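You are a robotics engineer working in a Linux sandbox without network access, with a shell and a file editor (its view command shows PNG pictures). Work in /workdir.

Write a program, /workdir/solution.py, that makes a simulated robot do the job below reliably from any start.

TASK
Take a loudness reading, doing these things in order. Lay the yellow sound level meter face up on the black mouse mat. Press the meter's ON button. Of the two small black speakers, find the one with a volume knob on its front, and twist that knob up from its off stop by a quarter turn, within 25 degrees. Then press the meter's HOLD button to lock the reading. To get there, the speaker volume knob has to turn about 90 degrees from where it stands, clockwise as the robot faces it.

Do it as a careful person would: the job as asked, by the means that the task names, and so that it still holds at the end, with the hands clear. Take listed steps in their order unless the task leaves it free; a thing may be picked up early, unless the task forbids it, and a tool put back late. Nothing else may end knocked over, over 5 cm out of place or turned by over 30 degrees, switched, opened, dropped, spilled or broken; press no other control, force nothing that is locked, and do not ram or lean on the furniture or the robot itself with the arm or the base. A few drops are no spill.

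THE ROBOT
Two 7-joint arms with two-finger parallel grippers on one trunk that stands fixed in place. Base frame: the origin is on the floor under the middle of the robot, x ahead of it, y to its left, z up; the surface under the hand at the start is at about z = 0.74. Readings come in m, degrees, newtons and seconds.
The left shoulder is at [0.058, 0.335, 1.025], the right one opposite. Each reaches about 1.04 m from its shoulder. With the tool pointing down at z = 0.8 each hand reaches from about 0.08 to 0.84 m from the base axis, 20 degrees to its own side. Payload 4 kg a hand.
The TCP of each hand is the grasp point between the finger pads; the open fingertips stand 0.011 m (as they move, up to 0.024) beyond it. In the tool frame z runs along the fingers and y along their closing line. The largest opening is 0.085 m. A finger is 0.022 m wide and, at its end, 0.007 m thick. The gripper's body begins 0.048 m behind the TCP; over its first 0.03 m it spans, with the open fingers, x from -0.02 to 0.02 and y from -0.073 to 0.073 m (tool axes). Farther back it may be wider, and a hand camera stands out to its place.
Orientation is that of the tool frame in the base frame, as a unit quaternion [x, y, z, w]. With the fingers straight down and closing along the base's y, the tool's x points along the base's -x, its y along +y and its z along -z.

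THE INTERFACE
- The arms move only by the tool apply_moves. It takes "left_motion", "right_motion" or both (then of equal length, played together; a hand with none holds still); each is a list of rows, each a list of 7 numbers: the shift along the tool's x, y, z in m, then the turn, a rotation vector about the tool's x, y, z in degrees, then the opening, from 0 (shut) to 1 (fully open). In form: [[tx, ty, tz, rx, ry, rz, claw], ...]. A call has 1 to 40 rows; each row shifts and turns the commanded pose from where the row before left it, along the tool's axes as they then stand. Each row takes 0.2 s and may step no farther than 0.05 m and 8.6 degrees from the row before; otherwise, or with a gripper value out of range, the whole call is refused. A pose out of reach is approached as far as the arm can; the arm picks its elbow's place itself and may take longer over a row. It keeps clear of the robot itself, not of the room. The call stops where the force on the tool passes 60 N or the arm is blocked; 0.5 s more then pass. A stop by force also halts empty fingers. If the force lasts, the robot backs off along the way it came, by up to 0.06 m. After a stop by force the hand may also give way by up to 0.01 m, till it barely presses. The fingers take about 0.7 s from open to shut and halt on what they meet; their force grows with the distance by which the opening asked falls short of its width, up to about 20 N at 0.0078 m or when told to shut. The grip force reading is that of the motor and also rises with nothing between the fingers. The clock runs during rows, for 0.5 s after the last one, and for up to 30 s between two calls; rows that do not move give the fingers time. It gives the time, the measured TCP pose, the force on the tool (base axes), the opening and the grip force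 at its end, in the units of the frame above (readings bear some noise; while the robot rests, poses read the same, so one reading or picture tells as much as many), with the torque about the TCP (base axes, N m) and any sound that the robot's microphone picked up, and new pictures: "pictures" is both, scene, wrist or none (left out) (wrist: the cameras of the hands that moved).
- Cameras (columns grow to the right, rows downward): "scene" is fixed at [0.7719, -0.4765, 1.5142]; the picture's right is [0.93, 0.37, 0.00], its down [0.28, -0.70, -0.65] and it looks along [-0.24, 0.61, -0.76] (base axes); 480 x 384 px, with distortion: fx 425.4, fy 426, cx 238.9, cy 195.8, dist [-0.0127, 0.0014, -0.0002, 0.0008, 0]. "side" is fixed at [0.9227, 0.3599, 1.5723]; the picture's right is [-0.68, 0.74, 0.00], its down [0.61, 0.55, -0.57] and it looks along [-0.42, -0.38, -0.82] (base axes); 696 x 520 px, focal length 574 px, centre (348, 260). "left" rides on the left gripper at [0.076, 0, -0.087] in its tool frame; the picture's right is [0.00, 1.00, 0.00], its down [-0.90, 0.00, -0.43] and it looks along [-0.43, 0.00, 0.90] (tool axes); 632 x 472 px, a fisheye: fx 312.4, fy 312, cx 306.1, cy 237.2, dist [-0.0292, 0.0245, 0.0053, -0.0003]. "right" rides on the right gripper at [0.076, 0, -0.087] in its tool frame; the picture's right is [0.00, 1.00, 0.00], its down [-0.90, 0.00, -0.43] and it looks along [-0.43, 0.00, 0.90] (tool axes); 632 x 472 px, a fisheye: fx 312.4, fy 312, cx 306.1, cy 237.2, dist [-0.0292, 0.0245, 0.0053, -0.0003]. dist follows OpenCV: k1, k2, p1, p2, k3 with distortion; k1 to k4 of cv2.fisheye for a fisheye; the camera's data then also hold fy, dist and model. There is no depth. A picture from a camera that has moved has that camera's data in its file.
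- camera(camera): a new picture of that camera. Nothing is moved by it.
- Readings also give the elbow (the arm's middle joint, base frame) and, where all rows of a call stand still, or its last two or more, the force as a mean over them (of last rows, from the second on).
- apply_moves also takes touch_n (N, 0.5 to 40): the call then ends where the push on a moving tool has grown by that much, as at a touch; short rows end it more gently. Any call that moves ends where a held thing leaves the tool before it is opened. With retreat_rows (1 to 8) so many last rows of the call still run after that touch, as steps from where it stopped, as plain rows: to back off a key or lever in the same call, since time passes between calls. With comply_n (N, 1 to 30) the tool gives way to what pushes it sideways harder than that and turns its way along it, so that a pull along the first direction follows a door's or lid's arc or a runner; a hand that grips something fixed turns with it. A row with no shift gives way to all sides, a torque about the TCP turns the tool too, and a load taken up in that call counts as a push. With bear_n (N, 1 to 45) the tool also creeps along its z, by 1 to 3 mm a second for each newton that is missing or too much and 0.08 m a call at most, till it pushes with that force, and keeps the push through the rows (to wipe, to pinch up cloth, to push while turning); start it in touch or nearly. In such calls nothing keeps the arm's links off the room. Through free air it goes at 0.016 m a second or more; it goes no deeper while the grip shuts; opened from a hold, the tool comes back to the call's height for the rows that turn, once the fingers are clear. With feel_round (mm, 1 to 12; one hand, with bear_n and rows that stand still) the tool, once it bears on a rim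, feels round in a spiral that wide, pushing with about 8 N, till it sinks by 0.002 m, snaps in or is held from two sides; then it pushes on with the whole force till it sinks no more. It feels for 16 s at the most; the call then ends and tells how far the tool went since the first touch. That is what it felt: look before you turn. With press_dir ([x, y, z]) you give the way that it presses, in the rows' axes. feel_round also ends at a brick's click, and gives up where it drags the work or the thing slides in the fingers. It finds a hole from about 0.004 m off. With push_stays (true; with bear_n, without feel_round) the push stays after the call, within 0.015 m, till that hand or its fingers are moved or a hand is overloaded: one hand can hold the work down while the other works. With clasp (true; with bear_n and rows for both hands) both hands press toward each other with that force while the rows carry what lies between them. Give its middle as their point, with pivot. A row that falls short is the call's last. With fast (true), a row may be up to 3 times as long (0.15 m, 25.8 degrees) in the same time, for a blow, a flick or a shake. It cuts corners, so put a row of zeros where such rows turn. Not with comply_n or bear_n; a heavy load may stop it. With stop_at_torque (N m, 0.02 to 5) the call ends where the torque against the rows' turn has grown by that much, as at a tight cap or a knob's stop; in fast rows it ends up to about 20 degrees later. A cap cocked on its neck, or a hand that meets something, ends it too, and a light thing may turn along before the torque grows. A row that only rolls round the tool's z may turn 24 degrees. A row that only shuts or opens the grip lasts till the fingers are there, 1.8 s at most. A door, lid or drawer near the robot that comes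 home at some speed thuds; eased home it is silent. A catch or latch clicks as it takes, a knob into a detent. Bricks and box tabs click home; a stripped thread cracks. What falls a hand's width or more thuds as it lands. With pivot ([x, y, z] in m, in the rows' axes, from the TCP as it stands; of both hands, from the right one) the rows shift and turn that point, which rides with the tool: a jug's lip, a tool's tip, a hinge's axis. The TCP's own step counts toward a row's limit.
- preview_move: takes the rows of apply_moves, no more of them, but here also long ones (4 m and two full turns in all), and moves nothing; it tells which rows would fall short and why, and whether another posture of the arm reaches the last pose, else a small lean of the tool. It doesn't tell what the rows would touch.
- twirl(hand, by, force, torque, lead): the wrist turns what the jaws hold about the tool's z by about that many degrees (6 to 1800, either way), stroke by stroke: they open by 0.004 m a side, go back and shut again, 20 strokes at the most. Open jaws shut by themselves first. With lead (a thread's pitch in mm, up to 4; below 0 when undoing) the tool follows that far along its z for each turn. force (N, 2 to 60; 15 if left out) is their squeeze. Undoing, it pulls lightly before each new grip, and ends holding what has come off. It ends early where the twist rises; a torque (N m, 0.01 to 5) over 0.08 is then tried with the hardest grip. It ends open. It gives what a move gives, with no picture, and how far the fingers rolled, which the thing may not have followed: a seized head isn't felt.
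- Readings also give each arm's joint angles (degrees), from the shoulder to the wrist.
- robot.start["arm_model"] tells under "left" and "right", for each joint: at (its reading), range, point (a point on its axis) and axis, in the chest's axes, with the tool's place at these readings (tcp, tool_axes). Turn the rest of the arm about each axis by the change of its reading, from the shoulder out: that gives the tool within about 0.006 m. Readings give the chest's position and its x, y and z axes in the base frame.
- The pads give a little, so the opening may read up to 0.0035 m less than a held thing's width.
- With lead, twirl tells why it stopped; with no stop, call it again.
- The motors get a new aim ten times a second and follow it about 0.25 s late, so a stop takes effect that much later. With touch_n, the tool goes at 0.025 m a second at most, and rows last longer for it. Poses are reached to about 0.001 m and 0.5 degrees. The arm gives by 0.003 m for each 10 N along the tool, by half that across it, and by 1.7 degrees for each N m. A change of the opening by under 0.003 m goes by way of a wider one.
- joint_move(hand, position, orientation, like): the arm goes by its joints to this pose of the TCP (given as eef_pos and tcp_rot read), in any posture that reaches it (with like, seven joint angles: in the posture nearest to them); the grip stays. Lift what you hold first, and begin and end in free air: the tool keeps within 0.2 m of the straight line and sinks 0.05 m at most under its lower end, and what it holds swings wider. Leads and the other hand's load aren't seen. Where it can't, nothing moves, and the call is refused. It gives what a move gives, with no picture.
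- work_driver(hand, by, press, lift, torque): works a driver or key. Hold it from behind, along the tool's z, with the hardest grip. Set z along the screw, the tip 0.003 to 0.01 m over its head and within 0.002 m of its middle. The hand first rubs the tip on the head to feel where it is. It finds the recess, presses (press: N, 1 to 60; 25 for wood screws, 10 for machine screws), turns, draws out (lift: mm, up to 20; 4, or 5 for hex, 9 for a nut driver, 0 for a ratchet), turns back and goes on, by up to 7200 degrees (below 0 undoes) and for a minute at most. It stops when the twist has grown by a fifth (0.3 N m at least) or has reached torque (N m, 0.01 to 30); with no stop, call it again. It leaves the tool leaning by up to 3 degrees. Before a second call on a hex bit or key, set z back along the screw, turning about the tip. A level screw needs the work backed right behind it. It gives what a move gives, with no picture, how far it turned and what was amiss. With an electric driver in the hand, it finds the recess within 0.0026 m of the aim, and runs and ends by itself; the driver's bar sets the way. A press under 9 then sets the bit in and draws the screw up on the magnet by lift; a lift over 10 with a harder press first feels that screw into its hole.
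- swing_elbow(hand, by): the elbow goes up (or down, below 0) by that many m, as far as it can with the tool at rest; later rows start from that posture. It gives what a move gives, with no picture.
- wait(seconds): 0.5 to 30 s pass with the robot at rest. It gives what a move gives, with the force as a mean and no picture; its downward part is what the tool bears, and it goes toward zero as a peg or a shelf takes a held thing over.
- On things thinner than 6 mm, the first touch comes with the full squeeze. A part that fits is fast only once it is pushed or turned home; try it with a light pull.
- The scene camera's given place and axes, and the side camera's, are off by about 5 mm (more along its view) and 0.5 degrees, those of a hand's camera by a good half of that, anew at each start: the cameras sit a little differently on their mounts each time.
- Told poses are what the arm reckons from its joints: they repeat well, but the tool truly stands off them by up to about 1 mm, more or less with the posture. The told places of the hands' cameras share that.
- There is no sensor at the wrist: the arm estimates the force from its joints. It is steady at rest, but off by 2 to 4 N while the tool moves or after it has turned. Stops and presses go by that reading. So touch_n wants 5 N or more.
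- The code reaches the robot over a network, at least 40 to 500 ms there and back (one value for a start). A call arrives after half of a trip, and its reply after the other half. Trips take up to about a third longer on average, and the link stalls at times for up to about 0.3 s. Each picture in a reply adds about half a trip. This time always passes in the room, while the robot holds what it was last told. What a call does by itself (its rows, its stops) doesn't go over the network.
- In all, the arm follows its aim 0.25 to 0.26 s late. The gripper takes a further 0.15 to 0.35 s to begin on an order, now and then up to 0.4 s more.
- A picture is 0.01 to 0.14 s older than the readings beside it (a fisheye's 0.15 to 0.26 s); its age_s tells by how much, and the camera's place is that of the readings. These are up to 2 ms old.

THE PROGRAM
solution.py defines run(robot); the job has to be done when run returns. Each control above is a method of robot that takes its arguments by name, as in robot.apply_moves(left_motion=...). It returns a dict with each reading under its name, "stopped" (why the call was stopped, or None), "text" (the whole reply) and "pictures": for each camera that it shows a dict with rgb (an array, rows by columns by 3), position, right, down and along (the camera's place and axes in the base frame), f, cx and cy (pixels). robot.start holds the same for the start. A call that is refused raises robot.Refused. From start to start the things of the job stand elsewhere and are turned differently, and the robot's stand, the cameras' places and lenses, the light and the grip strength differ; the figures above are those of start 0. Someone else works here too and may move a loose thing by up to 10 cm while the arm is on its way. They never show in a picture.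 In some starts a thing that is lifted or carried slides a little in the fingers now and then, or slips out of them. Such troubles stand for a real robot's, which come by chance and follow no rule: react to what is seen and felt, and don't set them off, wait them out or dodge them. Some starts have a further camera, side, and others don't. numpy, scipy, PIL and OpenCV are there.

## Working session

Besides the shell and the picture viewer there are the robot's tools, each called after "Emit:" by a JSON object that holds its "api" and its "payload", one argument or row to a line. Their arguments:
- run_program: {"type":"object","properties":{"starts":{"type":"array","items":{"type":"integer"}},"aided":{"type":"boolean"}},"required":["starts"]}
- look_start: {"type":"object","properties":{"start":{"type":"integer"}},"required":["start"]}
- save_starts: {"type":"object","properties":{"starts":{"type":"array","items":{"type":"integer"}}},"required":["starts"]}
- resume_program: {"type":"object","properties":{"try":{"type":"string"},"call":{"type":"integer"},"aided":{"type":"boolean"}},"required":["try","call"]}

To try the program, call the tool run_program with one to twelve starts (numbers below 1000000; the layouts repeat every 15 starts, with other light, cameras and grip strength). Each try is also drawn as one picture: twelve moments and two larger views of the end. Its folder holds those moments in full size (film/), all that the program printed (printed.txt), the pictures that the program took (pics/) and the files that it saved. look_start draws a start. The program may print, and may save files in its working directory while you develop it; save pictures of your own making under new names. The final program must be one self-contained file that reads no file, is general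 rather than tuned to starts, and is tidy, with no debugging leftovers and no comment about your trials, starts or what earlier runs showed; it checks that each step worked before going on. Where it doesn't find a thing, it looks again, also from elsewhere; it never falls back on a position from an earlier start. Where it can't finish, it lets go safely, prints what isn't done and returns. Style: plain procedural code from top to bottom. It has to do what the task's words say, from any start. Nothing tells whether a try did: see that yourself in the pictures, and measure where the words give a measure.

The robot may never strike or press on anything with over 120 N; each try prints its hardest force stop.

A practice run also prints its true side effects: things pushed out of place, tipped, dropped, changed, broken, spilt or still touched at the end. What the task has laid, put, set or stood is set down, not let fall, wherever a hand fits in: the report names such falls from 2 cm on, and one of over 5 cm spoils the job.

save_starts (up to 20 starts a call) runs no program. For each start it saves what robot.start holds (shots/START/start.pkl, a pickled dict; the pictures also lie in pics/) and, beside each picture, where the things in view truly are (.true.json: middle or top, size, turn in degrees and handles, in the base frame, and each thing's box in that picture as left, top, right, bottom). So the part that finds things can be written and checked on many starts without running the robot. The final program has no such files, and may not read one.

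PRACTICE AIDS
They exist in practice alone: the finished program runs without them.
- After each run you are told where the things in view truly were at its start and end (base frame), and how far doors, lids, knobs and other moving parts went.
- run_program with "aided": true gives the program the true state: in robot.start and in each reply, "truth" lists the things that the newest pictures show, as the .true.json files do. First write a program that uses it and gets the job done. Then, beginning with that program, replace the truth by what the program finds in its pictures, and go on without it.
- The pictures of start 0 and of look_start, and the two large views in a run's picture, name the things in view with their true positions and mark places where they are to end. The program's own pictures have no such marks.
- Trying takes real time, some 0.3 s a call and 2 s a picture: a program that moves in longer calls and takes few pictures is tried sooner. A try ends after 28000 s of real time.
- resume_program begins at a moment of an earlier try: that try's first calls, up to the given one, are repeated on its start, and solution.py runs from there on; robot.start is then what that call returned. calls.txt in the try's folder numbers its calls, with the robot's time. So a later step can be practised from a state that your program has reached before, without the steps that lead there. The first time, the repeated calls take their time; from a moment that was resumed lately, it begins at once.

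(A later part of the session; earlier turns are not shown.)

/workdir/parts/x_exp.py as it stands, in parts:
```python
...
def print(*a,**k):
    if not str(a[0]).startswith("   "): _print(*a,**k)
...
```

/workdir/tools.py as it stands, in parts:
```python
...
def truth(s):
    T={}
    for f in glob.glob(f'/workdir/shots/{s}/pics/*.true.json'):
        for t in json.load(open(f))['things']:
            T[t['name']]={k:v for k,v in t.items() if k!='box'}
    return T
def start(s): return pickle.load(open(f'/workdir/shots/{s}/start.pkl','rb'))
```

```bash
cd /workdir; cat parts/d_steps.py; cat parts/x_log.py
```

```text
def require(condition, trouble):
    """Give up the job, saying why, unless the condition holds."""
    if not condition:
        raise RuntimeError(trouble)


def rise(rig, hand, z):
    """Lift the hand straight up to this height, unless it is there already."""
    position, rotation = tool_pose(rig, hand)
    if position[2] < z - 0.01:
        glide(rig, hand, (np.array([*position[:2], z]), rotation), width(rig, hand))


def withdraw(rig, hand):
    """Take the empty hand up from the desk, and back from the speaker if it points at it."""
    position, rotation = pose = tool_pose(rig, hand)
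    back = min(position[0], 0.66 if points_ahead(pose) else position[0] - 0.03)
    if position[2] < TRAVEL_Z - 0.04 or position[0] > 0.7:
        glide(rig, hand, (np.array([max(back, 0.3), position[1], TRAVEL_Z - 0.02]), rotation),
              width(rig, hand))


def travel(rig, hand, goal):
    """Bring a hand, open and empty, to a pose high over the desk; the other one waits aside."""
    if rig["hand"] != hand:
        other = OTHER[hand]
        withdraw(rig, other)
        swing(rig, other, (np.array([0.40, 0.48 * SIDE[other], TRAVEL_Z]), attitude(45 * SIDE[other], 0)))
        rig["hand"] = hand
    withdraw(rig, hand)
    swing(rig, hand, goal)
    set_opening(rig, hand, FULL_OPENING)


def hands(rig):
    """Both hands, the one at work first."""
    first = rig["hand"] or "left"
    return first, OTHER[first]


def hand_for(rig, poses):
    """A hand that reaches all these poses, or None."""
    return next((hand for hand in hands(rig) if reaches(hand, poses)), None)


def room_pictures(rig):
    """New pictures from the fixed cameras."""
    return [look(rig, camera) for camera in rig["fixed cameras"]]


def survey(rig, find, what):
    """Look for a thing from where the cameras are, then from several places over the desk."""
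    for place in (None, (0.44, 0.0, 0), (0.56, 0.0, 20), (0.46, 0.25, 0), (0.46, -0.25, 0)):
        if place is not None:
            view = np.array([*place[:2], 1.05]), attitude(180, place[2])
            travel(rig, hand_for(rig, [view]), view)
        found = find([look(rig, hands(rig)[0])] + room_pictures(rig))
        if found is not None:
            return found
    raise RuntimeError(f"the {what} was not found")


def spot_meter(pictures):
    """The meter's pose from the first of these pictures that shows it well, or None."""
    for picture in pictures:
        meter, likeness = find_meter(picture)
        if likeness > 0.7:
            return meter
    return None


# ---------------------------------------------------------------- step 1: the meter onto the mat

def inspect_mat(rig):
    """Look straight down on the mat and note where it lies; gives the hand camera's picture."""
    for _ in range(4):
        x, y, _ = rig["mat"][0]
        view = np.array([np.clip(x - 0.16, 0.42, 0.62), y, TRAVEL_Z]), attitude(180, WORK_LEAN)
        hand = hand_for(rig, [view])
        require(hand, "the mat is out of reach")
        travel(rig, hand, view)
        picture = look(rig, hand)
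        mat = find_mat([picture])
        print("   mat", mat and (mat[0], heading(mat[1])), DBG["mat"])
        if mat is not None:
            rig["mat"] = mat
            return picture
        rig["mat"] = survey(rig, find_mat, "mouse mat")
    raise RuntimeError("the mouse mat could not be made out from above")


def grip_on(meter, yaw, lean):
    """Tool pose for holding the meter across its body, turned the way that is nearer to yaw."""
    return (np.array([*meter[0][:2], DESK_Z + METER_HEIGHT]),
            attitude(yaw + wrap(heading(meter[1]) - yaw, 180), lean))


def carried(meter, grip, tool):
    """Where the meter is when the tool that took it at the pose grip stands at the pose tool."""
    rotation = tool[1] @ grip[1].T
    return tool[0] + rotation @ (meter[0] - grip[0]), rotation @ meter[1]


def plan_release(meter, grip, mat, hand):
    """Tool pose that lays the meter on the mat's near half, crosswise if it can. None if too far."""
    skew = wrap(heading(mat[1]), 90)
    for yaw in (90, 135, 180):
        spin = turn("z", yaw * SIDE[hand] + skew - heading(-grip[1]))
        middle = mat[0] - (spin @ meter[1])[:, 0] * (MICROPHONE_X - METER_HALF_BODY) / 2
        for nearer in (0.015, 0.03, 0.045, 0.06, 0.08):
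            release = middle - nearer * turn("z", skew)[:, 0] + METER_HEIGHT * UP, spin @ grip[1]
            if (reaches(hand, [release, above(release, CARRY_LIFT)])
                    and margin_on_mat(carried(meter, grip, release), mat) > 0.012):
                return release
    return None


def plan_grip(rig, meter):
    """The hand, the tool's lean and the grip with which the meter can be taken to the mat."""
    for lean in GRIP_LEANS:
        for hand in hands(rig):
            grip = grip_on(meter, 115 * SIDE[hand], lean)
            if (reaches(hand, [grip, above(grip, 0.18)])
                    and plan_release(meter, grip, rig["mat"], hand) is not None):
                return hand, lean, grip
    raise RuntimeError("neither hand reaches both the meter and the mat")


def holds_meter(rig, hand):
    """Whether the squeezing fingers are kept apart by the meter."""
    return abs(width(rig, hand) - METER_WIDTH) < 0.005


def grasp_meter(rig, meter):
    """Close in on the meter, looking again at each stage, and grip it.

    Gives the meter's pose as gripped, or None with the hand open and raised.
    """
    hand, lean, grip = plan_grip(rig, meter)
    travel(rig, hand, above(grip, 0.18))
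    for height, allowed in ((0.11, 0.04), (0.055, 0.008), (0.025, 0.004)):
        arrived = glide(rig, hand, above(grip, height), FULL_OPENING)
        meter, likeness = find_meter(look(rig, hand))
        print("   meter", meter and (meter[0], heading(meter[1])), likeness)
        if not arrived or likeness < 0.8:
            break
        aim, grip = grip, grip_on(meter, heading(-grip[1]), lean)
        distance, angle = difference(aim, grip)
        if max(distance, np.radians(angle) * METER_HALF_BODY) > allowed:
            break
    else:
        if glide(rig, hand, grip, FULL_OPENING, step=0.005, touch_n=9):
            set_opening(rig, hand, METER_SQUEEZE)
            if holds_meter(rig, hand):
                rig["holding"] = True
                return meter
            set_opening(rig, hand, FULL_OPENING)
    rise(rig, hand, DESK_Z + 0.18)
    return None


def set_down(rig, hand):
    """Lower the meter until it is felt to rest, let go and lift the hand off it."""
    for _ in range(3):
        position, rotation = tool_pose(rig, hand)
        if not holds_meter(rig, hand):
            break
        lowest = np.array([*position[:2], DESK_Z + METER_HEIGHT - 0.004]), rotation
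        follow(rig, hand, line((position, rotation), lowest, 0.002), METER_SQUEEZE, touch_n=7)
        z = tool_pose(rig, hand)[0][2]
        if z < DESK_Z + METER_HEIGHT + MAT_THICKNESS + 0.002 or z > position[2] - 0.0015:
            break
    set_opening(rig, hand, FULL_OPENING)
    rig["holding"] = False
    rise(rig, hand, DESK_Z + 0.10)


def carry_meter(rig, meter):
    """Take the gripped meter to the mat, low over the desk, and set it down there."""
    hand = rig["hand"]
    grip = tool_pose(rig, hand)
    glide(rig, hand, above(grip, CARRY_LIFT), METER_SQUEEZE, step=0.01)
    for _ in range(3):
        release = plan_release(meter, grip, rig["mat"], hand)
        if release is None or not holds_meter(rig, hand):
            break
        if not glide(rig, hand, above(release, CARRY_LIFT - MAT_THICKNESS), METER_SQUEEZE, step=0.02):
            continue
        mat = find_mat([look(rig, hand)] + room_pictures(rig))
        print("   mat", mat and (mat[0], heading(mat[1]), margin_on_mat(carried(meter, grip, release), mat)), DBG["mat"])
        if mat is None or margin_on_mat(carried(meter, grip, release), mat) > 0.005:
            break
        rig["mat"] = mat
    if not holds_meter(rig, hand):
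        print("The meter slipped out of the fingers.")
    set_down(rig, hand)


def lay_meter(rig):
    """Put the meter on the mat, unless it lies there, and see it there from above."""
    if rig["mat"] is None:
        rig["mat"] = survey(rig, find_mat, "mouse mat")
    for _ in range(8):
        meter = spot_meter([inspect_mat(rig)])
        if meter is not None and margin_on_mat(meter, rig["mat"]) > 0.004:
            print("   on mat", meter[0], margin_on_mat(meter, rig["mat"]))
            rig["meter"] = meter
            return
        for _ in range(4):
            meter = grasp_meter(rig, meter or survey(rig, spot_meter, "sound level meter"))
            if meter is not None:
                break
        require(meter, "the meter could not be gripped")
        carry_meter(rig, meter)
    raise RuntimeError("the meter did not come to lie on the mat")


# ---------------------------------------------------------------- steps 2 and 4: the buttons

def over_meter(meter):
    """Tool pose for reading the meter; the farther away it lies, the more the tool leans back."""
    x, y, _ = meter[0]
    return np.array([x - 0.025, y, DESK_Z + 0.11]), attitude(180, np.interp(x, (0.60, 0.76), (15, 30)))


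def at_button(meter, name):
    """Tool pose at which one corner of the shut fingertips just touches the middle of this button."""
    x, y, _ = meter[0] + BUTTON_X[name] * meter[1][:, 0]
    top = np.array([x, y, DESK_Z + MAT_THICKNESS + METER_HEIGHT + BUTTON_HEIGHT])
    rotation = over_meter(meter)[1] @ turn("x", -10)
    return top - rotation @ SHUT_CORNER, rotation


def view_meter(rig):
    """Look at the meter on the mat from close by, note its pose and read its display."""
    for _ in range(4):
        view = over_meter(rig["meter"])
        hand = hand_for(rig, [view] + [at_button(rig["meter"], name) for name in BUTTON_X])
        require(hand, "the meter is out of reach")
        if hand != rig["hand"]:
            travel(rig, hand, (np.array([*view[0][:2] - [0.05, 0], TRAVEL_Z]), view[1]))
            look(rig, hand)
        glide(rig, hand, view, FULL_OPENING)
        picture = look(rig, hand)
        meter, likeness = find_meter(picture)
        print("   meter", meter and (meter[0], heading(meter[1])), likeness)
        if likeness > 0.8 and difference(meter, rig["meter"])[0] < 0.015:
            rig["meter"] = meter
            shown = read_display(picture, meter)
            print("   display", shown, DBG["tall"], DBG["off"])
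            return shown
        lay_meter(rig)
    raise RuntimeError("the meter's display could not be seen")


def tap_button(rig, name, depth):
    """Push one of the meter's buttons down and let it go at once, so that it switches only once."""
    hand = rig["hand"]
    touch = at_button(rig["meter"], name)
    set_opening(rig, hand, 0)
    if glide(rig, hand, above(touch, 0.025), 0) and glide(rig, hand, above(touch, 0.008), 0):
        follow(rig, hand, [above(touch, -depth), above(touch, 0.025)], 0)
    rise(rig, hand, DESK_Z + 0.11)
    set_opening(rig, hand, FULL_OPENING)


def press_until(rig, name, before, after):
    """Press a button while the display shows before, a little deeper each time, until it shows after."""
    shown = view_meter(rig)
    for attempt in range(6):
        if shown != before:
            break
        tap_button(rig, name, TAP_DEPTH + 0.0006 * attempt)
        shown = view_meter(rig)
    require(shown == after, f"the display shows {shown} where it should show {after}")


def switch_on(rig):
    """Press ON and see the display come alive."""
    press_until(rig, "ON", "OFF", "number")


def lock_reading(rig):
    """Press HOLD, see the display hold, and end high over the mat with the meter seen on it."""
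    lay_meter(rig)
    press_until(rig, "HOLD", "number", "HOLD")
    lay_meter(rig)


# ---------------------------------------------------------------- step 3: the speaker's knob

def at_knob(knob, roll, back, high=0.0):
    """Tool pose with the fingertips this far before the knob's face, rolled about its axis.

    The tool dips more steeply than the axis does, which keeps its body off the desk.
    """
    axis = -knob[1][:, 2]
    rotation = (Rotation.from_rotvec(axis * roll, degrees=True).as_matrix()
                @ attitude(heading(knob[1]) - 90, KNOB_LEAN))
    return knob[0] - axis * back - rotation[:, 2] * SHUT_TIP + high * UP, rotation


def find_knob(rig):
    """Look along the back of the desk for the speaker that has a knob on its front."""
    for x, y in ((0.62, 0.05), (0.70, 0.0), (0.66, 0.25), (0.66, -0.25)):
        view = np.array([x, y, TRAVEL_Z - 0.02]), attitude(180, KNOB_LEAN - 5)
        hand = hand_for(rig, [view])
        travel(rig, hand, view)
        picture = look(rig, hand)
        place = search_speaker(picture)
        if place is not None:
            knob, likeness = fit_speaker([picture], standing([*place, 0]))
            print("   speaker", place, DBG["search"], knob[0], heading(knob[1]) + 90, likeness)
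            if likeness > 0.6:
                return standing([*place[:2], KNOB_Z, 0])
    raise RuntimeError("no speaker with a knob was found")


def refit_knob(rig, knob):
    """The knob's pose and pointer in a new picture, or None where it is not found in its place."""
    picture = look(rig, rig["hand"])
    fitted, likeness = fit_speaker([picture], knob)
    pointer = read_pointer(picture, fitted)
    print("   knob", fitted[0].round(4), round(heading(fitted[1]) + 90, 1), round(likeness, 2), pointer, np.round(DBG["pointer"], 1))
    if likeness < 0.6 or pointer is None or abs(fitted[0][2] - KNOB_Z) > 0.015:
        return None
    return fitted, pointer


def approach_knob(rig):
    """Find the knob and bring a hand up to it in stages; gives its pose and its pointer."""
    for _ in range(3):
        knob = find_knob(rig)
        hand = min(hands(rig), key=lambda hand: np.linalg.norm(wrist(hand, at_knob(knob, 0, 0))))
        hand = hand_for(rig, [at_knob(knob, 0, -KNOB_BITE)]) or hand
        if hand != rig["hand"]:
            travel(rig, hand, at_knob(knob, 0, 0.28, 0.13))
        glide(rig, hand, at_knob(knob, 0, 0.25, 0.13), FULL_OPENING)
        for back, high, opening in ((0.11, 0.03, FULL_OPENING), (0.03, 0.005, KNOB_GAP)):
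            arrived = glide(rig, hand, at_knob(knob, 0, back, high), opening, step=0.02)
            seen = refit_knob(rig, knob) if arrived else None
            if seen is None:
                break
            knob = seen[0]
        else:
            return seen
    raise RuntimeError("the speaker's knob could not be made out from close by")


def stroke(rig, knob, degrees, bite):
    """Grip the knob, turn it by so much, let go and back off; tells whether it was gripped."""
    hand = rig["hand"]
    first = (SIDE[hand] * sum(STROKE_ROLLS) - degrees) / 2
    gripped = False
    if glide(rig, hand, at_knob(knob, first, 0.012), KNOB_GAP, step=0.01):
        goal = at_knob(knob, first, -bite)
        glide(rig, hand, goal, KNOB_GAP, step=0.003, touch_n=7)
        bite -= (tool_pose(rig, hand)[0] - goal[0]) @ knob[1][:, 2]
        if bite > 0.003:
            set_opening(rig, hand, KNOB_SQUEEZE)
            gripped = abs(width(rig, hand) - KNOB_WIDTH) < 0.004
            if gripped:
                rolls = np.linspace(first, first + degrees, int(abs(degrees) / 5) + 2)[1:]
                follow(rig, hand, [at_knob(knob, roll, -bite) for roll in rolls], KNOB_SQUEEZE)
            set_opening(rig, hand, KNOB_GAP)
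    position, rotation = tool_pose(rig, hand)
    glide(rig, hand, (position + 0.025 * knob[1][:, 2], rotation), KNOB_GAP, step=0.008)
    return gripped


def turn_knob(rig):
    """Turn the knob up by a quarter turn, stroke by stroke, going by its pointer."""
    knob, pointer = approach_knob(rig)
    goal = pointer + KNOB_TURN
    bite = KNOB_BITE
    widest = STROKE_ROLLS[1] - STROKE_ROLLS[0]
    for _ in range(8):
        missing = wrap(goal - pointer)
        if abs(missing) < 10:
            return
        if not stroke(rig, knob, float(np.clip(missing, -widest, widest)), bite):
            bite = min(bite + 0.0015, KNOB_DEPTH)
        glide(rig, rig["hand"], at_knob(knob, 0, 0.03, 0.005), KNOB_GAP, step=0.01)
        knob, pointer = refit_knob(rig, knob) or approach_knob(rig)
    require(abs(wrap(goal - pointer)) < 15, "the knob did not follow the fingers")


# ---------------------------------------------------------------- the job

def let_go(rig):
    """After a failure: put down or let go of what is held, and draw the hand clear."""
    hand = rig["hand"]
    try:
        if rig["holding"]:
            set_down(rig, hand)
        if hand is not None:
            set_opening(rig, hand, max(KNOB_GAP, width(rig, hand)))
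            withdraw(rig, hand)
    except rig["robot"].Refused as trouble:
        print(f"The hand could not be drawn clear: {trouble}.")


def run(robot):
    """Do the steps in their order; each one ends by checking its result in a picture."""
    rig = {"robot": robot, "reading": robot.start, "hand": None, "holding": False,
           "mounts": {}, "mat": None, "meter": None,
           "fixed cameras": [name for name in robot.start["pictures"] if name not in SIDE]}
    steps = [("lay the meter on the mat", lay_meter),
             ("press ON", switch_on),
             ("turn the speaker's knob up a quarter turn", turn_knob),
             ("press HOLD", lock_reading)]
    for number, (name, step) in enumerate(steps):
        try:
            step(rig)
        except (RuntimeError, robot.Refused) as trouble:
            print(f"Stopped: {trouble}.")
            print("Not done: " + "; ".join(name for name, _ in steps[number:]) + ".")
            let_go(rig)
            return
        print(f"Done: {name}.")

_print = print
LOG = []
def print(*a):
    s = " ".join(str(x) for x in a)
    LOG.append(s)
    if not s.startswith("   "): _print(s)
_run = run
def run(robot):
    np.set_printoptions(precision=4, suppress=True, legacy="1.25")
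    try: _run(robot)
    finally:
        open("log.txt", "w").write("\n".join(LOG) + "\n")
        _print("heard:", [l[l.index("heard")+7:].split("'")[0] for l in LOG if "heard" in l], "stops:", sum("stopped" in l for l in LOG), "meter looks:", sum(l.startswith("   meter") for l in LOG), "knob looks:", sum(l.startswith("   knob") for l in LOG))
```

```bash
cd /workdir; ls runs; ls runs/019*; cat runs/019_start26/log.txt; cat tools.py; cat mont.py
```

```text
002_start4
003_start4
005_start0
006_start1
006_start14
006_start6
007_start1
008_start1
009_start1
010_start1
011_start1
012_start1
013_start14
013_start5
013_start6
013_start8
014_start16
014_start17
014_start18
014_start19
014_start22
014_start24
015_start1
016_start1
017_start1
018_start1
019_start25
019_start26
019_start27
019_start28
019_start30
019_start31
runs/019_start25:
calls.txt
film
film.png
log.txt
pics
printed.txt
solution.py

runs/019_start26:
calls.txt
film
film.png
log.txt
pics
printed.txt
solution.py

runs/019_start27:
calls.txt
film
film.png
log.txt
pics
printed.txt
solution.py

runs/019_start28:
calls.txt
film
film.png
log.txt
pics
printed.txt
solution.py

runs/019_start30:
calls.txt
film
film.png
log.txt
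pics
printed.txt
solution.py

runs/019_start31:
calls.txt
film
film.png
log.txt
pics
printed.txt
solution.py
   mount left [ 78.9  -0.5 -90.3] 0.626984126984127
   t=5.1 r [0.4, -0.4808, 0.9806] off 1.0mm 0.2 w=0.0853 g=0.0 F=[0.9, 1.4, -1.3] q=[-28, 13, -5, 105, 1, 62, 158] 
   t=15.3 l [0.5, 0.0561, 0.9802] off 0.2mm 0.2 w=0.0853 g=0.1 F=[4.0, 0.1, 1.5] q=[44, 21, 7, 96, 13, 48, -46] 
   t=16.5 l [0.5, 0.0561, 0.9801] off 0.1mm 0.0 w=0.0853 g=0.1 F=[4.4, 0.1, 1.3] q=[44, 21, 7, 96, 13, 48, -46] 
   mount left [ 79.2  -0.6 -90.1] 0.9920634920634921
   mat (array([0.66 , 0.056, 0.743]), 89.99999999999999) 0.9718227386474609
   t=32.4 l [0.3815, -0.021, 0.9479] off 0.4mm 0.2 w=0.0853 g=0.1 F=[0.3, 0.7, -1.6] q=[21, 34, -24, 85, -7, 68, 105] 
   t=33.6 l [0.3816, -0.021, 0.9479] off 0.1mm 0.0 w=0.0853 g=0.1 F=[0.1, 0.4, -1.7] q=[21, 34, -24, 85, -7, 68, 105] 
   t=35.0 l [0.3817, -0.021, 0.8782] off 0.3mm 0.1 w=0.0853 g=0.1 F=[-0.3, 1.1, 0.9] q=[21, 39, -23, 91, -6, 57, 107] 
   meter (array([ 0.3791, -0.0271,  0.7695]), -143.18577030216017) 0.9748413352145722
   t=37.3 l [0.3792, -0.0268, 0.8226] off 0.5mm 0.1 w=0.0853 g=0.1 F=[0.7, 1.5, 0.3] q=[22, 44, -22, 94, -6, 50, 108] 
   meter (array([ 0.3779, -0.0903,  0.7695]), -142.6734978887751) 0.9439818406063417
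   t=40.0 l [0.3796, -0.0271, 0.9205] off 0.7mm 0.2 w=0.0853 g=0.1 F=[1.4, 1.6, -0.7] q=[21, 36, -24, 88, -7, 63, 105] 
   t=42.6 l [0.3496, -0.0269, 0.9599] off 0.2mm 0.0 w=0.0853 g=0.1 F=[0.5, 1.0, -1.1] q=[22, 30, -25, 89, -8, 66, 103] 
   t=44.2 l [0.377, -0.1223, 0.9477] off 0.4mm 0.2 w=0.0853 g=0.0 F=[-0.3, 1.7, 0.6] q=[32, 41, -24, 71, -5, 71, 94] 
   t=45.4 l [0.377, -0.1223, 0.9478] off 0.1mm 0.0 w=0.0853 g=0.0 F=[-0.6, 1.1, 0.6] q=[32, 41, -24, 72, -5, 70, 94] 
   t=46.8 l [0.3769, -0.1224, 0.878] off 0.2mm 0.3 w=0.0853 g=0.0 F=[2.3, 0.5, 1.0] q=[31, 46, -23, 77, -4, 61, 96] 
   meter (array([ 0.3776, -0.1229,  0.7695]), -142.63090960474472) 0.9745713051261577
   t=49.1 l [0.3774, -0.1233, 0.8231] off 0.5mm 0.3 w=0.0853 g=0.0 F=[0.5, 0.5, 0.0] q=[32, 51, -23, 79, -3, 55, 97] 
   meter (array([ 0.3775, -0.1224,  0.7695]), -142.56628856650295) 0.9777874767343201
   t=51.4 l [0.3777, -0.1228, 0.7933] off 0.5mm 0.6 w=0.0853 g=0.1 F=[0.4, 0.7, 0.3] q=[32, 53, -23, 81, -2, 50, 98] 
   meter (array([ 0.3773, -0.1224,  0.7695]), -142.63189537410594) 0.9697853490487932
   t=54.4 l [0.3777, -0.1221, 0.7672] off 0.9mm 0.4 w=0.0853 g=0.0 F=[-0.1, -0.3, 0.4] q=[32, 56, -23, 81, -2, 49, 99] 
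   t=56.2 l [0.3777, -0.1222, 0.7675] off 0.3mm 0.1 w=0.0521 g=37.8 F=[-0.3, 0.1, 0.6] q=[32, 56, -23, 81, -2, 49, 99] 
   t=57.8 l [0.3772, -0.122, 0.8026] off 0.5mm 0.0 w=0.042 g=0.1 F=[-0.5, -0.1, -0.1] q=[32, 52, -22, 80, -3, 52, 98] 
The meter slipped out of the fingers.
   t=59.6 l [0.3773, -0.122, 0.8026] off 0.1mm 0.0 w=0.0853 g=0.0 F=[-0.8, -0.1, -0.1] q=[32, 52, -22, 80, -3, 52, 98] 
   t=60.8 l [0.3777, -0.1219, 0.8399] off 0.4mm 0.0 w=0.0853 g=0.1 F=[0.4, -0.1, -1.5] q=[31, 49, -23, 79, -3, 57, 97] 
   t=62.6 l [0.3476, -0.1216, 0.9601] off 0.3mm 0.0 w=0.0853 g=0.2 F=[0.4, -0.2, 0.4] q=[32, 38, -26, 75, -5, 70, 92] 
   t=70.3 l [0.5001, 0.0554, 0.9797] off 0.7mm 0.3 w=0.0853 g=0.1 F=[3.8, -0.5, -0.2] q=[45, 22, 8, 96, 12, 48, -45] 
   t=71.5 l [0.5001, 0.0555, 0.9796] off 0.1mm 0.2 w=0.0853 g=0.0 F=[3.7, -0.6, -0.3] q=[44, 22, 8, 96, 13, 48, -45] 
   mat (array([0.66 , 0.056, 0.743]), 89.99999999999999) 0.9758928418159485
   t=83.9 l [0.3811, -0.1152, 0.9473] off 0.7mm 0.2 w=0.0853 g=0.1 F=[-0.5, 0.7, -1.1] q=[31, 41, -24, 71, -5, 71, 95] 
   t=85.1 l [0.3813, -0.1152, 0.9478] off 0.5mm 0.0 w=0.0853 g=0.0 F=[-0.8, 0.6, -1.2] q=[31, 41, -24, 71, -5, 71, 95] 
   t=86.5 l [0.3811, -0.1157, 0.8777] off 0.5mm 0.3 w=0.0853 g=0.2 F=[-0.1, 0.1, 0.5] q=[30, 46, -24, 77, -4, 61, 97] 
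   meter (array([ 0.3785, -0.1216,  0.7695]), -142.51742633973484) 0.9691120966747551
   t=88.8 l [0.3785, -0.122, 0.8234] off 0.6mm 0.2 w=0.0853 g=0.1 F=[-0.2, -0.4, 0.0] q=[31, 50, -23, 80, -3, 54, 97] 
   meter (array([ 0.3791, -0.121 ,  0.7695]), -142.47574738629302) 0.9799209797621341
   t=91.1 l [0.3797, -0.1205, 0.7928] off 0.9mm 0.3 w=0.0853 g=0.0 F=[-0.7, -1.0, 0.6] q=[32, 53, -22, 81, -4, 51, 99] 
   meter (array([ 0.379 , -0.1204,  0.7695]), -142.4458894775859) 0.9737075338425699
   t=94.0 l [0.3786, -0.1207, 0.7683] off 0.6mm 0.2 w=0.0853 g=0.0 F=[0.0, -0.4, 0.7] q=[32, 55, -21, 82, -3, 48, 99] 
   t=95.8 l [0.3787, -0.1207, 0.7685] off 0.2mm 0.0 w=0.0521 g=36.8 F=[0.2, 0.1, 0.9] q=[32, 55, -21, 82, -3, 48, 99] 
   t=97.4 l [0.378, -0.121, 0.8028] off 1.0mm 0.0 w=0.0521 g=36.7 F=[1.4, 0.2, -2.6] q=[32, 52, -22, 81, -3, 52, 98] 
   t=101.6 l [0.6457, 0.0809, 0.8033] off 0.8mm 0.4 w=0.0521 g=36.6 F=[3.0, 0.4, -2.7] q=[9, 55, -10, 69, -13, 52, 84] 
   mat (array([0.66 , 0.056, 0.743]), 89.99999999999999, 0.04856513028470105) 0.789520800113678
   t=107.5 l [0.6457, 0.0804, 0.7753] off 11.3mm 0.3 w=0.0521 g=37.0 F=[0.2, 2.3, 1.2] q=[9, 58, -11, 70, -13, 49, 84] ['stopped in row 17 (left hand): the force on the tool changed by as much as was asked; the commanded pose now l']
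   t=108.9 l [0.6458, 0.0804, 0.7751] off 11.1mm 0.1 w=0.0521 g=37.2 F=[-0.2, -0.5, -0.4] q=[9, 58, -10, 70, -13, 49, 84] ['stopped in row 4 (left hand): the force on the tool changed by as much as was asked; the commanded pose now li']
   t=110.7 l [0.6458, 0.0805, 0.7751] off 0.1mm 0.5 w=0.0853 g=0.1 F=[0.2, -1.2, -1.2] q=[9, 57, -11, 70, -13, 49, 84] 
   t=112.1 l [0.6459, 0.0808, 0.8408] off 0.9mm 0.2 w=0.0853 g=0.1 F=[0.0, -2.1, -1.4] q=[9, 52, -11, 68, -12, 56, 82] 
   t=113.9 l [0.6158, 0.0812, 0.9592] off 0.9mm 0.1 w=0.0853 g=0.1 F=[-0.7, -2.1, -1.3] q=[9, 41, -12, 66, -12, 67, 77] 
   t=120.9 l [0.5, 0.0559, 0.9796] off 0.4mm 0.2 w=0.0853 g=0.1 F=[0.5, -1.8, -1.2] q=[44, 21, 7, 96, 13, 47, -45] 
   t=122.0 l [0.5, 0.0559, 0.9795] off 0.1mm 0.0 w=0.0853 g=0.0 F=[0.5, -2.2, -0.8] q=[44, 21, 8, 96, 13, 47, -45] 
   mat (array([0.66 , 0.056, 0.743]), 89.99999999999999) 0.9334428310394287
   on mat [0.6459 0.0828 0.7695] 0.0471194321236727
Done: lay the meter on the mat.
   t=126.4 l [0.6211, 0.0831, 0.8509] off 1.0mm 0.4 w=0.0853 g=0.1 F=[0.2, -0.5, -1.3] q=[32, 41, 6, 88, 10, 34, -35] 
   meter (array([0.6459, 0.0815, 0.7695]), -90.04282216959189) 0.9270984280072472
   display OFF 1.0237272 0.8511832148736846
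   t=129.8 l [0.6212, 0.0832, 0.8509] off 0.1mm 0.0 w=0.0 g=29.3 F=[0.1, -0.9, -2.1] q=[32, 41, 6, 88, 10, 34, -35] 
   t=131.0 l [0.6475, 0.1012, 0.8238] off 0.4mm 0.2 w=0.0 g=28.6 F=[0.6, -2.2, 0.2] q=[15, 44, -7, 90, 4, 25, -21] 
   t=132.0 l [0.6473, 0.1016, 0.8067] off 0.3mm 0.2 w=0.0 g=29.2 F=[0.6, -3.6, 1.7] q=[15, 46, -7, 91, 4, 22, -21] 
   t=133.0 l [0.6475, 0.1016, 0.8229] off 0.8mm 0.5 w=0.0 g=29.0 F=[0.8, -3.0, -0.3] q=[15, 44, -7, 90, 4, 25, -21] ['heard: click']
   t=134.0 l [0.6476, 0.1013, 0.8513] off 1.3mm 0.1 w=0.0 g=28.4 F=[0.4, -2.0, -0.8] q=[15, 42, -8, 89, 4, 28, -21] 
   t=136.2 l [0.6476, 0.1014, 0.8503] off 1.0mm 0.0 w=0.0853 g=0.1 F=[0.4, -1.6, -0.7] q=[15, 42, -8, 89, 4, 28, -21] 
   t=137.4 l [0.6206, 0.0816, 0.8501] off 0.4mm 0.3 w=0.0853 g=0.0 F=[2.7, -3.2, 0.2] q=[32, 41, 6, 88, 10, 34, -35] 
   meter (array([0.6457, 0.0815, 0.7695]), -89.98595524035973) 0.9278081552514431
   display number 0.9806399 0.27508043832507245
Done: press ON.
   t=140.2 l [0.5912, 0.0818, 0.9605] off 0.8mm 0.1 w=0.0853 g=0.0 F=[2.8, -1.4, 0.3] q=[33, 30, 5, 86, 9, 48, -34] 
   t=146.1 l [0.6199, 0.0503, 0.9601] off 0.3mm 0.3 w=0.0853 g=0.0 F=[1.5, -1.8, 1.4] q=[36, 36, -12, 116, -61, -53, 32] 
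   t=147.2 l [0.62, 0.0502, 0.96] off 0.2mm 0.0 w=0.0853 g=0.1 F=[2.1, -2.0, 1.9] q=[36, 36, -12, 116, -61, -53, 32] 
   speaker [0.9133 0.1027 0.7889] 0.75281316 [0.913  0.1025 0.7884] -1.4137207387925201 0.829395388056354
   t=149.7 l [0.6431, 0.1025, 0.9586] off 0.6mm 0.3 w=0.0853 g=0.0 F=[2.5, -2.8, 2.9] q=[31, 38, -10, 121, -46, -58, 20] 
   t=152.5 l [0.7826, 0.1043, 0.8378] off 1.7mm 0.2 w=0.0853 g=0.1 F=[0.8, -1.0, 1.6] q=[24, 61, -6, 97, -35, -53, 18] 
   knob [0.9172 0.103  0.7845] 0.2 0.85 -139.31897189208104 [42.1  0.9 37.6]
   t=154.6 l [0.8655, 0.1024, 0.8026] off 0.8mm 0.4 w=0.0359 g=0.0 F=[0.2, -1.3, 1.0] q=[22, 70, -3, 78, -36, -43, 23] 
   knob [0.9194 0.1025 0.7838] 0.2 0.84 -140.20180399628032 [43.2  1.2 37.1]
   t=156.7 l [0.8845, 0.1047, 0.7923] off 0.9mm 0.5 w=0.0359 g=0.1 F=[1.0, -1.4, 2.5] q=[11, 74, -18, 76, -21, -45, -3] 
   t=158.9 l [0.9022, 0.1044, 0.7909] off 0.7mm 0.4 w=0.0359 g=0.1 F=[0.6, 0.7, -1.3] q=[11, 75, -18, 71, -21, -42, -2] 
   t=160.9 l [0.9019, 0.1042, 0.7903] off 0.7mm 0.5 w=0.0231 g=38.6 F=[-0.2, -0.2, -0.7] q=[11, 75, -17, 71, -21, -42, -2] 
   t=164.3 l [0.9028, 0.102, 0.7913] off 1.0mm 0.4 w=0.0231 g=38.2 F=[2.2, 0.2, -2.3] q=[26, 74, 5, 67, -46, -35, 40] 
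   t=165.8 l [0.9023, 0.1013, 0.7925] off 1.5mm 0.0 w=0.0363 g=0.1 F=[1.6, 0.2, -2.1] q=[26, 74, 5, 67, -46, -35, 40] 
   t=168.2 l [0.8778, 0.102, 0.7952] off 1.3mm 0.0 w=0.0363 g=0.1 F=[2.1, 0.8, -1.6] q=[27, 72, 4, 73, -44, -39, 37] 
   t=169.6 l [0.8672, 0.1016, 0.8017] off 0.8mm 0.1 w=0.0363 g=0.1 F=[1.5, 1.0, -2.5] q=[22, 70, -2, 78, -35, -42, 22] 
   knob [0.9193 0.1032 0.784 ] 1.3 0.85 -98.94890566942058 [49.4  1.  36. ]
   t=171.9 l [0.885, 0.1052, 0.7932] off 0.5mm 0.2 w=0.0363 g=0.0 F=[1.3, 0.6, -0.5] q=[12, 73, -16, 75, -23, -45, -4] 
   t=173.9 l [0.903, 0.1054, 0.7911] off 0.7mm 0.2 w=0.0363 g=0.1 F=[-2.1, -0.8, -0.4] q=[12, 75, -15, 71, -23, -42, -3] 
   t=175.7 l [0.9029, 0.1056, 0.7907] off 0.5mm 0.5 w=0.0231 g=41.0 F=[-1.8, -1.0, -0.5] q=[12, 75, -16, 71, -22, -42, -4] 
   t=178.3 l [0.9033, 0.1006, 0.7913] off 1.1mm 0.3 w=0.0231 g=40.5 F=[0.4, -0.2, -2.1] q=[28, 74, 7, 66, -50, -35, 42] 
   t=179.9 l [0.9032, 0.1006, 0.7912] off 0.1mm 0.5 w=0.0363 g=0.0 F=[0.6, -0.1, -1.3] q=[28, 75, 7, 66, -49, -35, 41] 
   t=181.5 l [0.8785, 0.1001, 0.7957] off 0.8mm 0.2 w=0.0363 g=0.1 F=[1.5, 1.0, -2.2] q=[29, 72, 6, 72, -47, -39, 38] 
   t=182.9 l [0.8673, 0.102, 0.8019] off 0.4mm 0.2 w=0.0363 g=0.1 F=[-0.9, 0.8, -1.7] q=[24, 70, -1, 77, -38, -41, 22] 
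   knob [0.9197 0.1029 0.7841] 2.2 0.85 -48.4956883697086 [47.1  1.1 38.1]
Done: turn the speaker's knob up a quarter turn.
   t=185.8 l [0.6595, 0.1017, 0.9609] off 1.1mm 0.1 w=0.0363 g=0.1 F=[1.0, -0.6, -2.5] q=[33, 39, -6, 118, -48, -55, 21] 
   t=191.7 l [0.4999, 0.0567, 0.9796] off 0.8mm 0.3 w=0.0363 g=0.0 F=[-1.0, -2.3, -2.8] q=[45, 21, 8, 96, 12, 47, -45] 
   t=193.9 l [0.4999, 0.0565, 0.9797] off 0.2mm 0.0 w=0.0848 g=0.2 F=[-1.2, -2.0, -2.5] q=[45, 21, 8, 96, 12, 47, -45] 
   mat (array([0.66 , 0.056, 0.743]), 89.99999999999999) 0.9401052594184875
   on mat [0.6458 0.0825 0.7695] 0.047537258763094184
   t=198.4 l [0.6206, 0.0821, 0.85] off 0.4mm 0.3 w=0.0848 g=0.1 F=[0.5, -1.5, -2.7] q=[32, 41, 6, 88, 9, 34, -35] 
   meter (array([0.6458, 0.0818, 0.7695]), -90.03370246304412) 0.9143773290464053
   display number 0.7832614 0.28425671148757115
   t=201.7 l [0.6205, 0.0821, 0.85] off 0.1mm 0.0 w=0.0 g=31.7 F=[0.0, -1.2, -2.1] q=[32, 41, 6, 88, 9, 34, -35] 
   t=203.1 l [0.6476, 0.0734, 0.8231] off 0.7mm 0.3 w=0.0 g=32.2 F=[-1.1, -1.4, -0.7] q=[19, 45, -5, 87, 4, 26, -24] 
   t=204.1 l [0.6481, 0.0741, 0.8072] off 0.9mm 0.6 w=0.0 g=31.8 F=[-2.3, -3.3, -0.7] q=[19, 46, -6, 88, 4, 23, -23] 
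   t=205.1 l [0.6459, 0.0737, 0.8236] off 1.5mm 0.4 w=0.0 g=32.0 F=[-1.7, -2.6, -2.4] q=[20, 45, -5, 88, 4, 26, -24] ['heard: click']
   t=206.1 l [0.6473, 0.0741, 0.8501] off 1.5mm 0.2 w=0.0 g=31.4 F=[-1.6, -2.4, -1.5] q=[20, 42, -5, 87, 3, 29, -24] 
   t=208.1 l [0.6472, 0.0741, 0.8501] off 0.1mm 0.2 w=0.0853 g=0.0 F=[-1.7, -1.9, -1.6] q=[20, 42, -5, 87, 3, 29, -24] 
   t=209.3 l [0.6201, 0.0819, 0.8498] off 0.8mm 0.3 w=0.0853 g=0.1 F=[-0.4, -0.8, -3.1] q=[32, 41, 6, 88, 8, 34, -34] 
   meter (array([0.6453, 0.0816, 0.7695]), -89.96499618520444) 0.9173445116934015
   display HOLD 0.061495516 0.10890207353150994
   t=211.9 l [0.5898, 0.0812, 0.96] off 0.8mm 0.0 w=0.0853 g=0.0 F=[-2.0, -3.9, -3.0] q=[33, 30, 6, 86, 8, 48, -34] 
   t=213.3 l [0.4995, 0.0563, 0.9807] off 0.9mm 0.2 w=0.0853 g=0.1 F=[-0.7, -0.9, -1.7] q=[45, 21, 7, 97, 13, 47, -46] 
   t=214.5 l [0.5001, 0.0566, 0.9799] off 1.0mm 0.1 w=0.0853 g=0.1 F=[-1.2, -0.6, -1.7] q=[44, 21, 7, 96, 13, 47, -46] 
   mat (array([0.66 , 0.056, 0.743]), 89.99999999999999) 0.9297580718994141
   on mat [0.6461 0.0828 0.7695] 0.047235167528403385
Done: press HOLD.
import json, glob, pickle
def truth(s):
    T={}
    for f in glob.glob(f'/workdir/shots/{s}/pics/*.true.json'):
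        for t in json.load(open(f))['things']:
            T[t['name']]={k:v for k,v in t.items() if k!='box'}
    return T
def start(s): return pickle.load(open(f'/workdir/shots/{s}/start.pkl','rb'))
import sys, cv2, numpy as np
# usage: mont.py out cols gamma files...
out,cols,gam=sys.argv[1],int(sys.argv[2]),float(sys.argv[3])
ims=[cv2.imread(f) for f in sys.argv[4:]]
h,w=ims[0].shape[:2]
ims=[(255*(cv2.resize(i,(w,h))/255.)**gam).astype('uint8') for i in ims]
while len(ims)%cols: ims.append(ims[0]*0)
cv2.imwrite(out,np.vstack([np.hstack(ims[i:i+cols]) for i in range(0,len(ims),cols)]))
```

```bash
cd /workdir; grep -n -B6 -A12 slipped runs/019_start28/log.txt | cut -c1-170; cat runs/019_start28/printed.txt; ls runs/019_start28/pics | tr '\n' ' '
```

```text
21-   t=51.6 l [0.4187, -0.0318, 0.7933] off 0.6mm 0.4 w=0.0852 g=0.0 F=[0.1, -1.6, 5.5] q=[64, 41, 13, 106, 21, 25, -78] 
22-   meter (array([ 0.4183, -0.0317,  0.7695]), -175.76142534432176) 0.9385457015368034
23-   t=55.3 l [0.4183, -0.0321, 0.768] off 0.4mm 0.2 w=0.0852 g=0.0 F=[0.2, 0.0, -0.2] q=[65, 44, 14, 106, 21, 22, -79] 
24-   t=57.5 l [0.4184, -0.0322, 0.7682] off 0.2mm 0.1 w=0.052 g=25.2 F=[1.1, -0.3, -0.1] q=[65, 44, 14, 106, 21, 22, -79] 
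25-   t=59.4 l [0.4184, -0.0321, 0.8031] off 0.1mm 0.0 w=0.052 g=25.0 F=[-0.8, -0.3, -2.8] q=[64, 40, 13, 106, 20, 27, -77] 
26-   t=62.4 l [0.597, -0.0211, 0.8035] off 96.1mm 33.2 w=0.0424 g=0.1 F=[1.8, 1.3, -1.3] q=[11, 53, -33, 83, 32, 34, 4] ['stopped in row 11 (left hand): the held thing l
27:The meter slipped out of the fingers.
28-   t=64.4 l [0.5952, -0.0231, 0.8037] off 2.7mm 0.3 w=0.0848 g=0.1 F=[0.3, 0.5, -1.8] q=[11, 53, -33, 83, 32, 34, 4] 
29-   t=65.8 l [0.5953, -0.0225, 0.8396] off 0.7mm 0.1 w=0.0848 g=0.0 F=[0.0, -0.1, -2.0] q=[10, 50, -35, 82, 30, 38, 6] 
30-   t=67.9 l [0.5658, -0.0225, 0.9603] off 0.6mm 0.2 w=0.0848 g=0.0 F=[0.5, 0.0, -2.7] q=[8, 40, -40, 79, 24, 51, 8] 
31-   t=71.5 l [0.5479, 0.008, 0.9802] off 0.2mm 0.2 w=0.0848 g=0.1 F=[0.3, -0.7, -0.9] q=[44, 30, 7, 83, 12, 53, -45] 
32-   t=73.0 l [0.5481, 0.008, 0.9801] off 0.2mm 0.1 w=0.0848 g=0.1 F=[0.8, -0.4, -0.7] q=[44, 30, 7, 83, 12, 53, -45] 
33-   mat (array([0.708, 0.008, 0.743]), 89.99999999999999) 0.8798624277114868
34-   t=77.9 l [0.5239, -0.0305, 0.9481] off 0.5mm 0.4 w=0.0848 g=0.0 F=[1.1, 0.2, -0.6] q=[44, 30, 3, 89, 7, 43, -24] 
35-   t=79.3 l [0.524, -0.0301, 0.9483] off 0.5mm 0.4 w=0.0848 g=0.1 F=[0.5, 0.3, -0.8] q=[43, 30, 3, 89, 7, 43, -24] 
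36-   t=81.0 l [0.5227, -0.0308, 0.8779] off 1.2mm 0.2 w=0.0848 g=0.0 F=[0.8, 0.9, -0.2] q=[44, 35, 4, 94, 8, 32, -25] 
37-   meter (array([ 0.524 , -0.0318,  0.7695]), 158.19488968430306) 0.9482401620257931
38-   t=83.9 l [0.5245, -0.0316, 0.8228] off 0.6mm 0.4 w=0.0848 g=0.1 F=[1.4, 0.0, -0.9] q=[44, 41, 5, 96, 8, 24, -27] 
39-   meter (array([ 0.5238, -0.0322,  0.7695]), 158.2382619166473) 0.9393148718533633
The meter slipped out of the fingers.
Done: lay the meter on the mat.
Done: press ON.
Done: turn the speaker's knob up a quarter turn.
Done: press HOLD.
heard: ['click', 'click'] stops: 2 meter looks: 12 knob looks: 4
000_left.json 000_left.png 000_right.json 000_right.png 000_scene.json 000_scene.png 000_side.json 000_side.png 001_left.json 001_left.png 002_scene.json 002_scene.png 003_side.json 003_side.png 009_left.json 009_left.png 010_left.json 010_left.png 011_scene.json 011_scene.png 012_side.json 012_side.png 017_left.json 017_left.png 020_left.json 020_left.png 022_left.json 022_left.png 023_scene.json 023_scene.png 024_side.json 024_side.png 030_left.json 030_left.png 032_left.json 032_left.png 035_left.json 035_left.png 049_left.json 049_left.png 054_left.json 054_left.png 056_left.json 056_left.png 059_left.json 059_left.png 065_left.json 065_left.png 067_scene.json 067_scene.png 068_side.json 068_side.png 078_left.json 078_left.png 081_left.json 081_left.png 090_left.json 090_left.png 096_left.json 096_left.png 099_left.json 099_left.png 102_left.json 102_left.png 111_left.json 111_left.png 121_left.json 121_left.png 126_left.json 126_left.png 128_left.json 128_left.png 137_left.json 137_left.png 142_left.json 142_left.png 
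```

View /workdir/runs/019_start28/film.png

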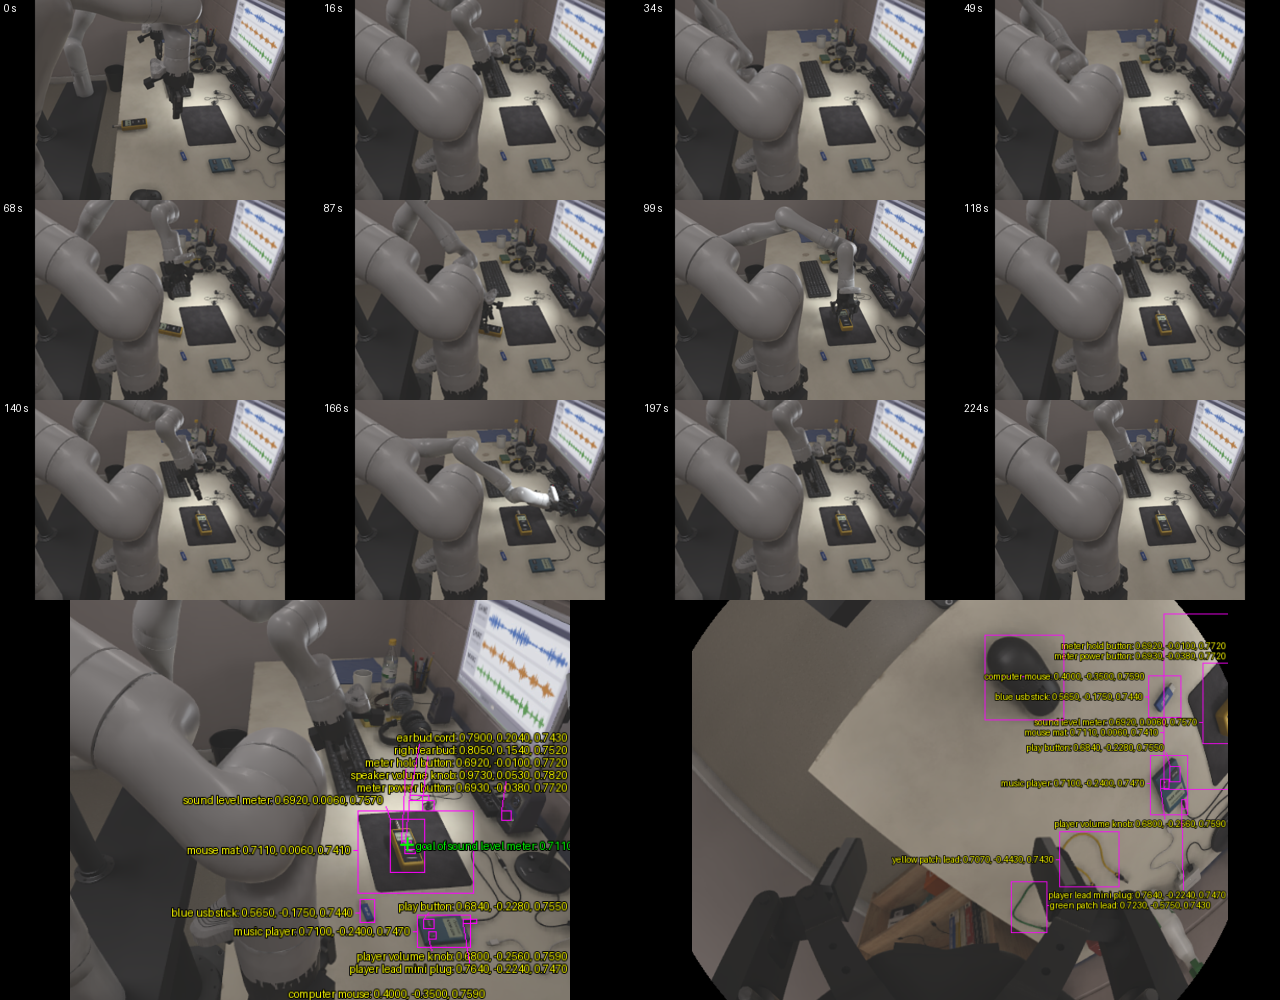

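```bash
cd /workdir; cat > /tmp/l.py <<'E'
import sys; sys.path.insert(0,'/workdir')
from tools import *
import numpy as np
for s in range(15):
    T=truth(s)
    def g(n):
        t=T.get(n)
        if not t: return None
        return {k:v for k,v in t.items() if k in('middle','top','turn','size')}
    print(s, g('sound level meter'), g('mouse mat'), g('speaker volume knob'), list(start(s)['pictures']))
print(list(truth(0)))
E
python3 /tmp/l.py; cat t5.py
```

```text
0 {'size': [0.052, 0.17, 0.028]} {'size': [0.268, 0.223, 0.003]} {} ['scene', 'right', 'left', 'side']
1 {'size': [0.052, 0.17, 0.028]} {'size': [0.268, 0.223, 0.003]} {} ['scene', 'right', 'left', 'side']
2 {'size': [0.052, 0.17, 0.028]} {'size': [0.268, 0.223, 0.003]} {} ['scene', 'right', 'left', 'side']
3 {'size': [0.052, 0.17, 0.028]} {'size': [0.268, 0.223, 0.003]} {} ['scene', 'right', 'left', 'side']
4 {'size': [0.052, 0.17, 0.028]} {'size': [0.268, 0.223, 0.003]} {} ['scene', 'right', 'left', 'side']
5 {'size': [0.052, 0.17, 0.028]} {'size': [0.268, 0.223, 0.003]} {} ['scene', 'right', 'left', 'side']
6 {'size': [0.052, 0.17, 0.028]} {'size': [0.268, 0.223, 0.003]} {} ['scene', 'right', 'left', 'side']
7 {'size': [0.052, 0.17, 0.028]} {'size': [0.268, 0.223, 0.003]} {} ['scene', 'right', 'left', 'side']
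8 {'size': [0.052, 0.17, 0.028]} {'size': [0.268, 0.223, 0.003]} {} ['scene', 'right', 'left', 'side']
9 {'size': [0.052, 0.17, 0.028]} {'size': [0.268, 0.223, 0.003]} {} ['scene', 'right', 'left', 'side']
10 {'size': [0.052, 0.17, 0.028]} {'size': [0.268, 0.223, 0.003]} {} ['scene', 'right', 'left', 'side']
11 {'size': [0.052, 0.17, 0.028]} {'size': [0.268, 0.223, 0.003]} {} ['scene', 'right', 'left', 'side']
12 {'size': [0.052, 0.17, 0.028]} {'size': [0.268, 0.223, 0.003]} {} ['scene', 'right', 'left', 'side']
13 {'size': [0.052, 0.17, 0.028]} {'size': [0.268, 0.223, 0.003]} {} ['scene', 'right', 'left', 'side']
14 {'size': [0.052, 0.17, 0.028]} {'size': [0.268, 0.223, 0.003]} {} ['scene', 'right', 'left', 'side']
['sound level meter', 'mouse mat', 'meter power button', 'speaker volume knob', 'meter hold button', 'blue usb stick', 'play button', 'player volume knob', 'music player', 'player lead mini plug', 'computer mouse', 'charging plug', 'keyboard', 'yellow patch lead', 'player lead', 'earbud cord']
import sys; sys.path.insert(0,'/workdir')
exec(open('/workdir/solution.py').read())
import builtins; _print=builtins.print
from tools import *
rng=np.random.default_rng(0)
from collections import Counter
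for s in range(15):
    T=truth(s); m=T['sound level meter']; t=T['mouse mat']
    C=Counter()
    for k in range(300):
        d=rng.normal(size=2); d*=0.1/np.linalg.norm(d)*(k>0)
        e=rng.normal(size=2); e*=0.1/np.linalg.norm(e)*(k%3==2)
        if k%3==2: d*=0
        yaw=m['yaw']+90+(k>0)*rng.uniform(-20,20)
        R=turn('z',yaw); meter=(np.array([*(np.array(m['centre'][:2])+d),0.7695])-0.025*R[:,0],R)
        rig={'hand':'left','mat':(np.array([*(t['centre'][:2]+e),0.743]),turn('z',t['yaw']))}
        try:
            h,lean,g=plan_grip(rig,meter); r=plan_release(meter,g,rig['mat'],h); mm=carried(meter,g,r)
            rig['hand']=h
            hh=next((x for x in hands(rig) if reaches(x,[at_button(mm,n,*([x] if at_button.__code__.co_argcount>2 else [])) for n in BUTTON_X])),None)
            key=(h[0],lean,round(wrap(heading(-r[1]))/45)*45,hh and hh[0])
            if hh is None: key='nobutton',k%3==2
        except RuntimeError: key='none',k%3==2
        C[key]+=1
        if k==0: first=key
    _print(s,first,{k:v for k,v in C.items() if k[0] in ('none','nobutton')})
```

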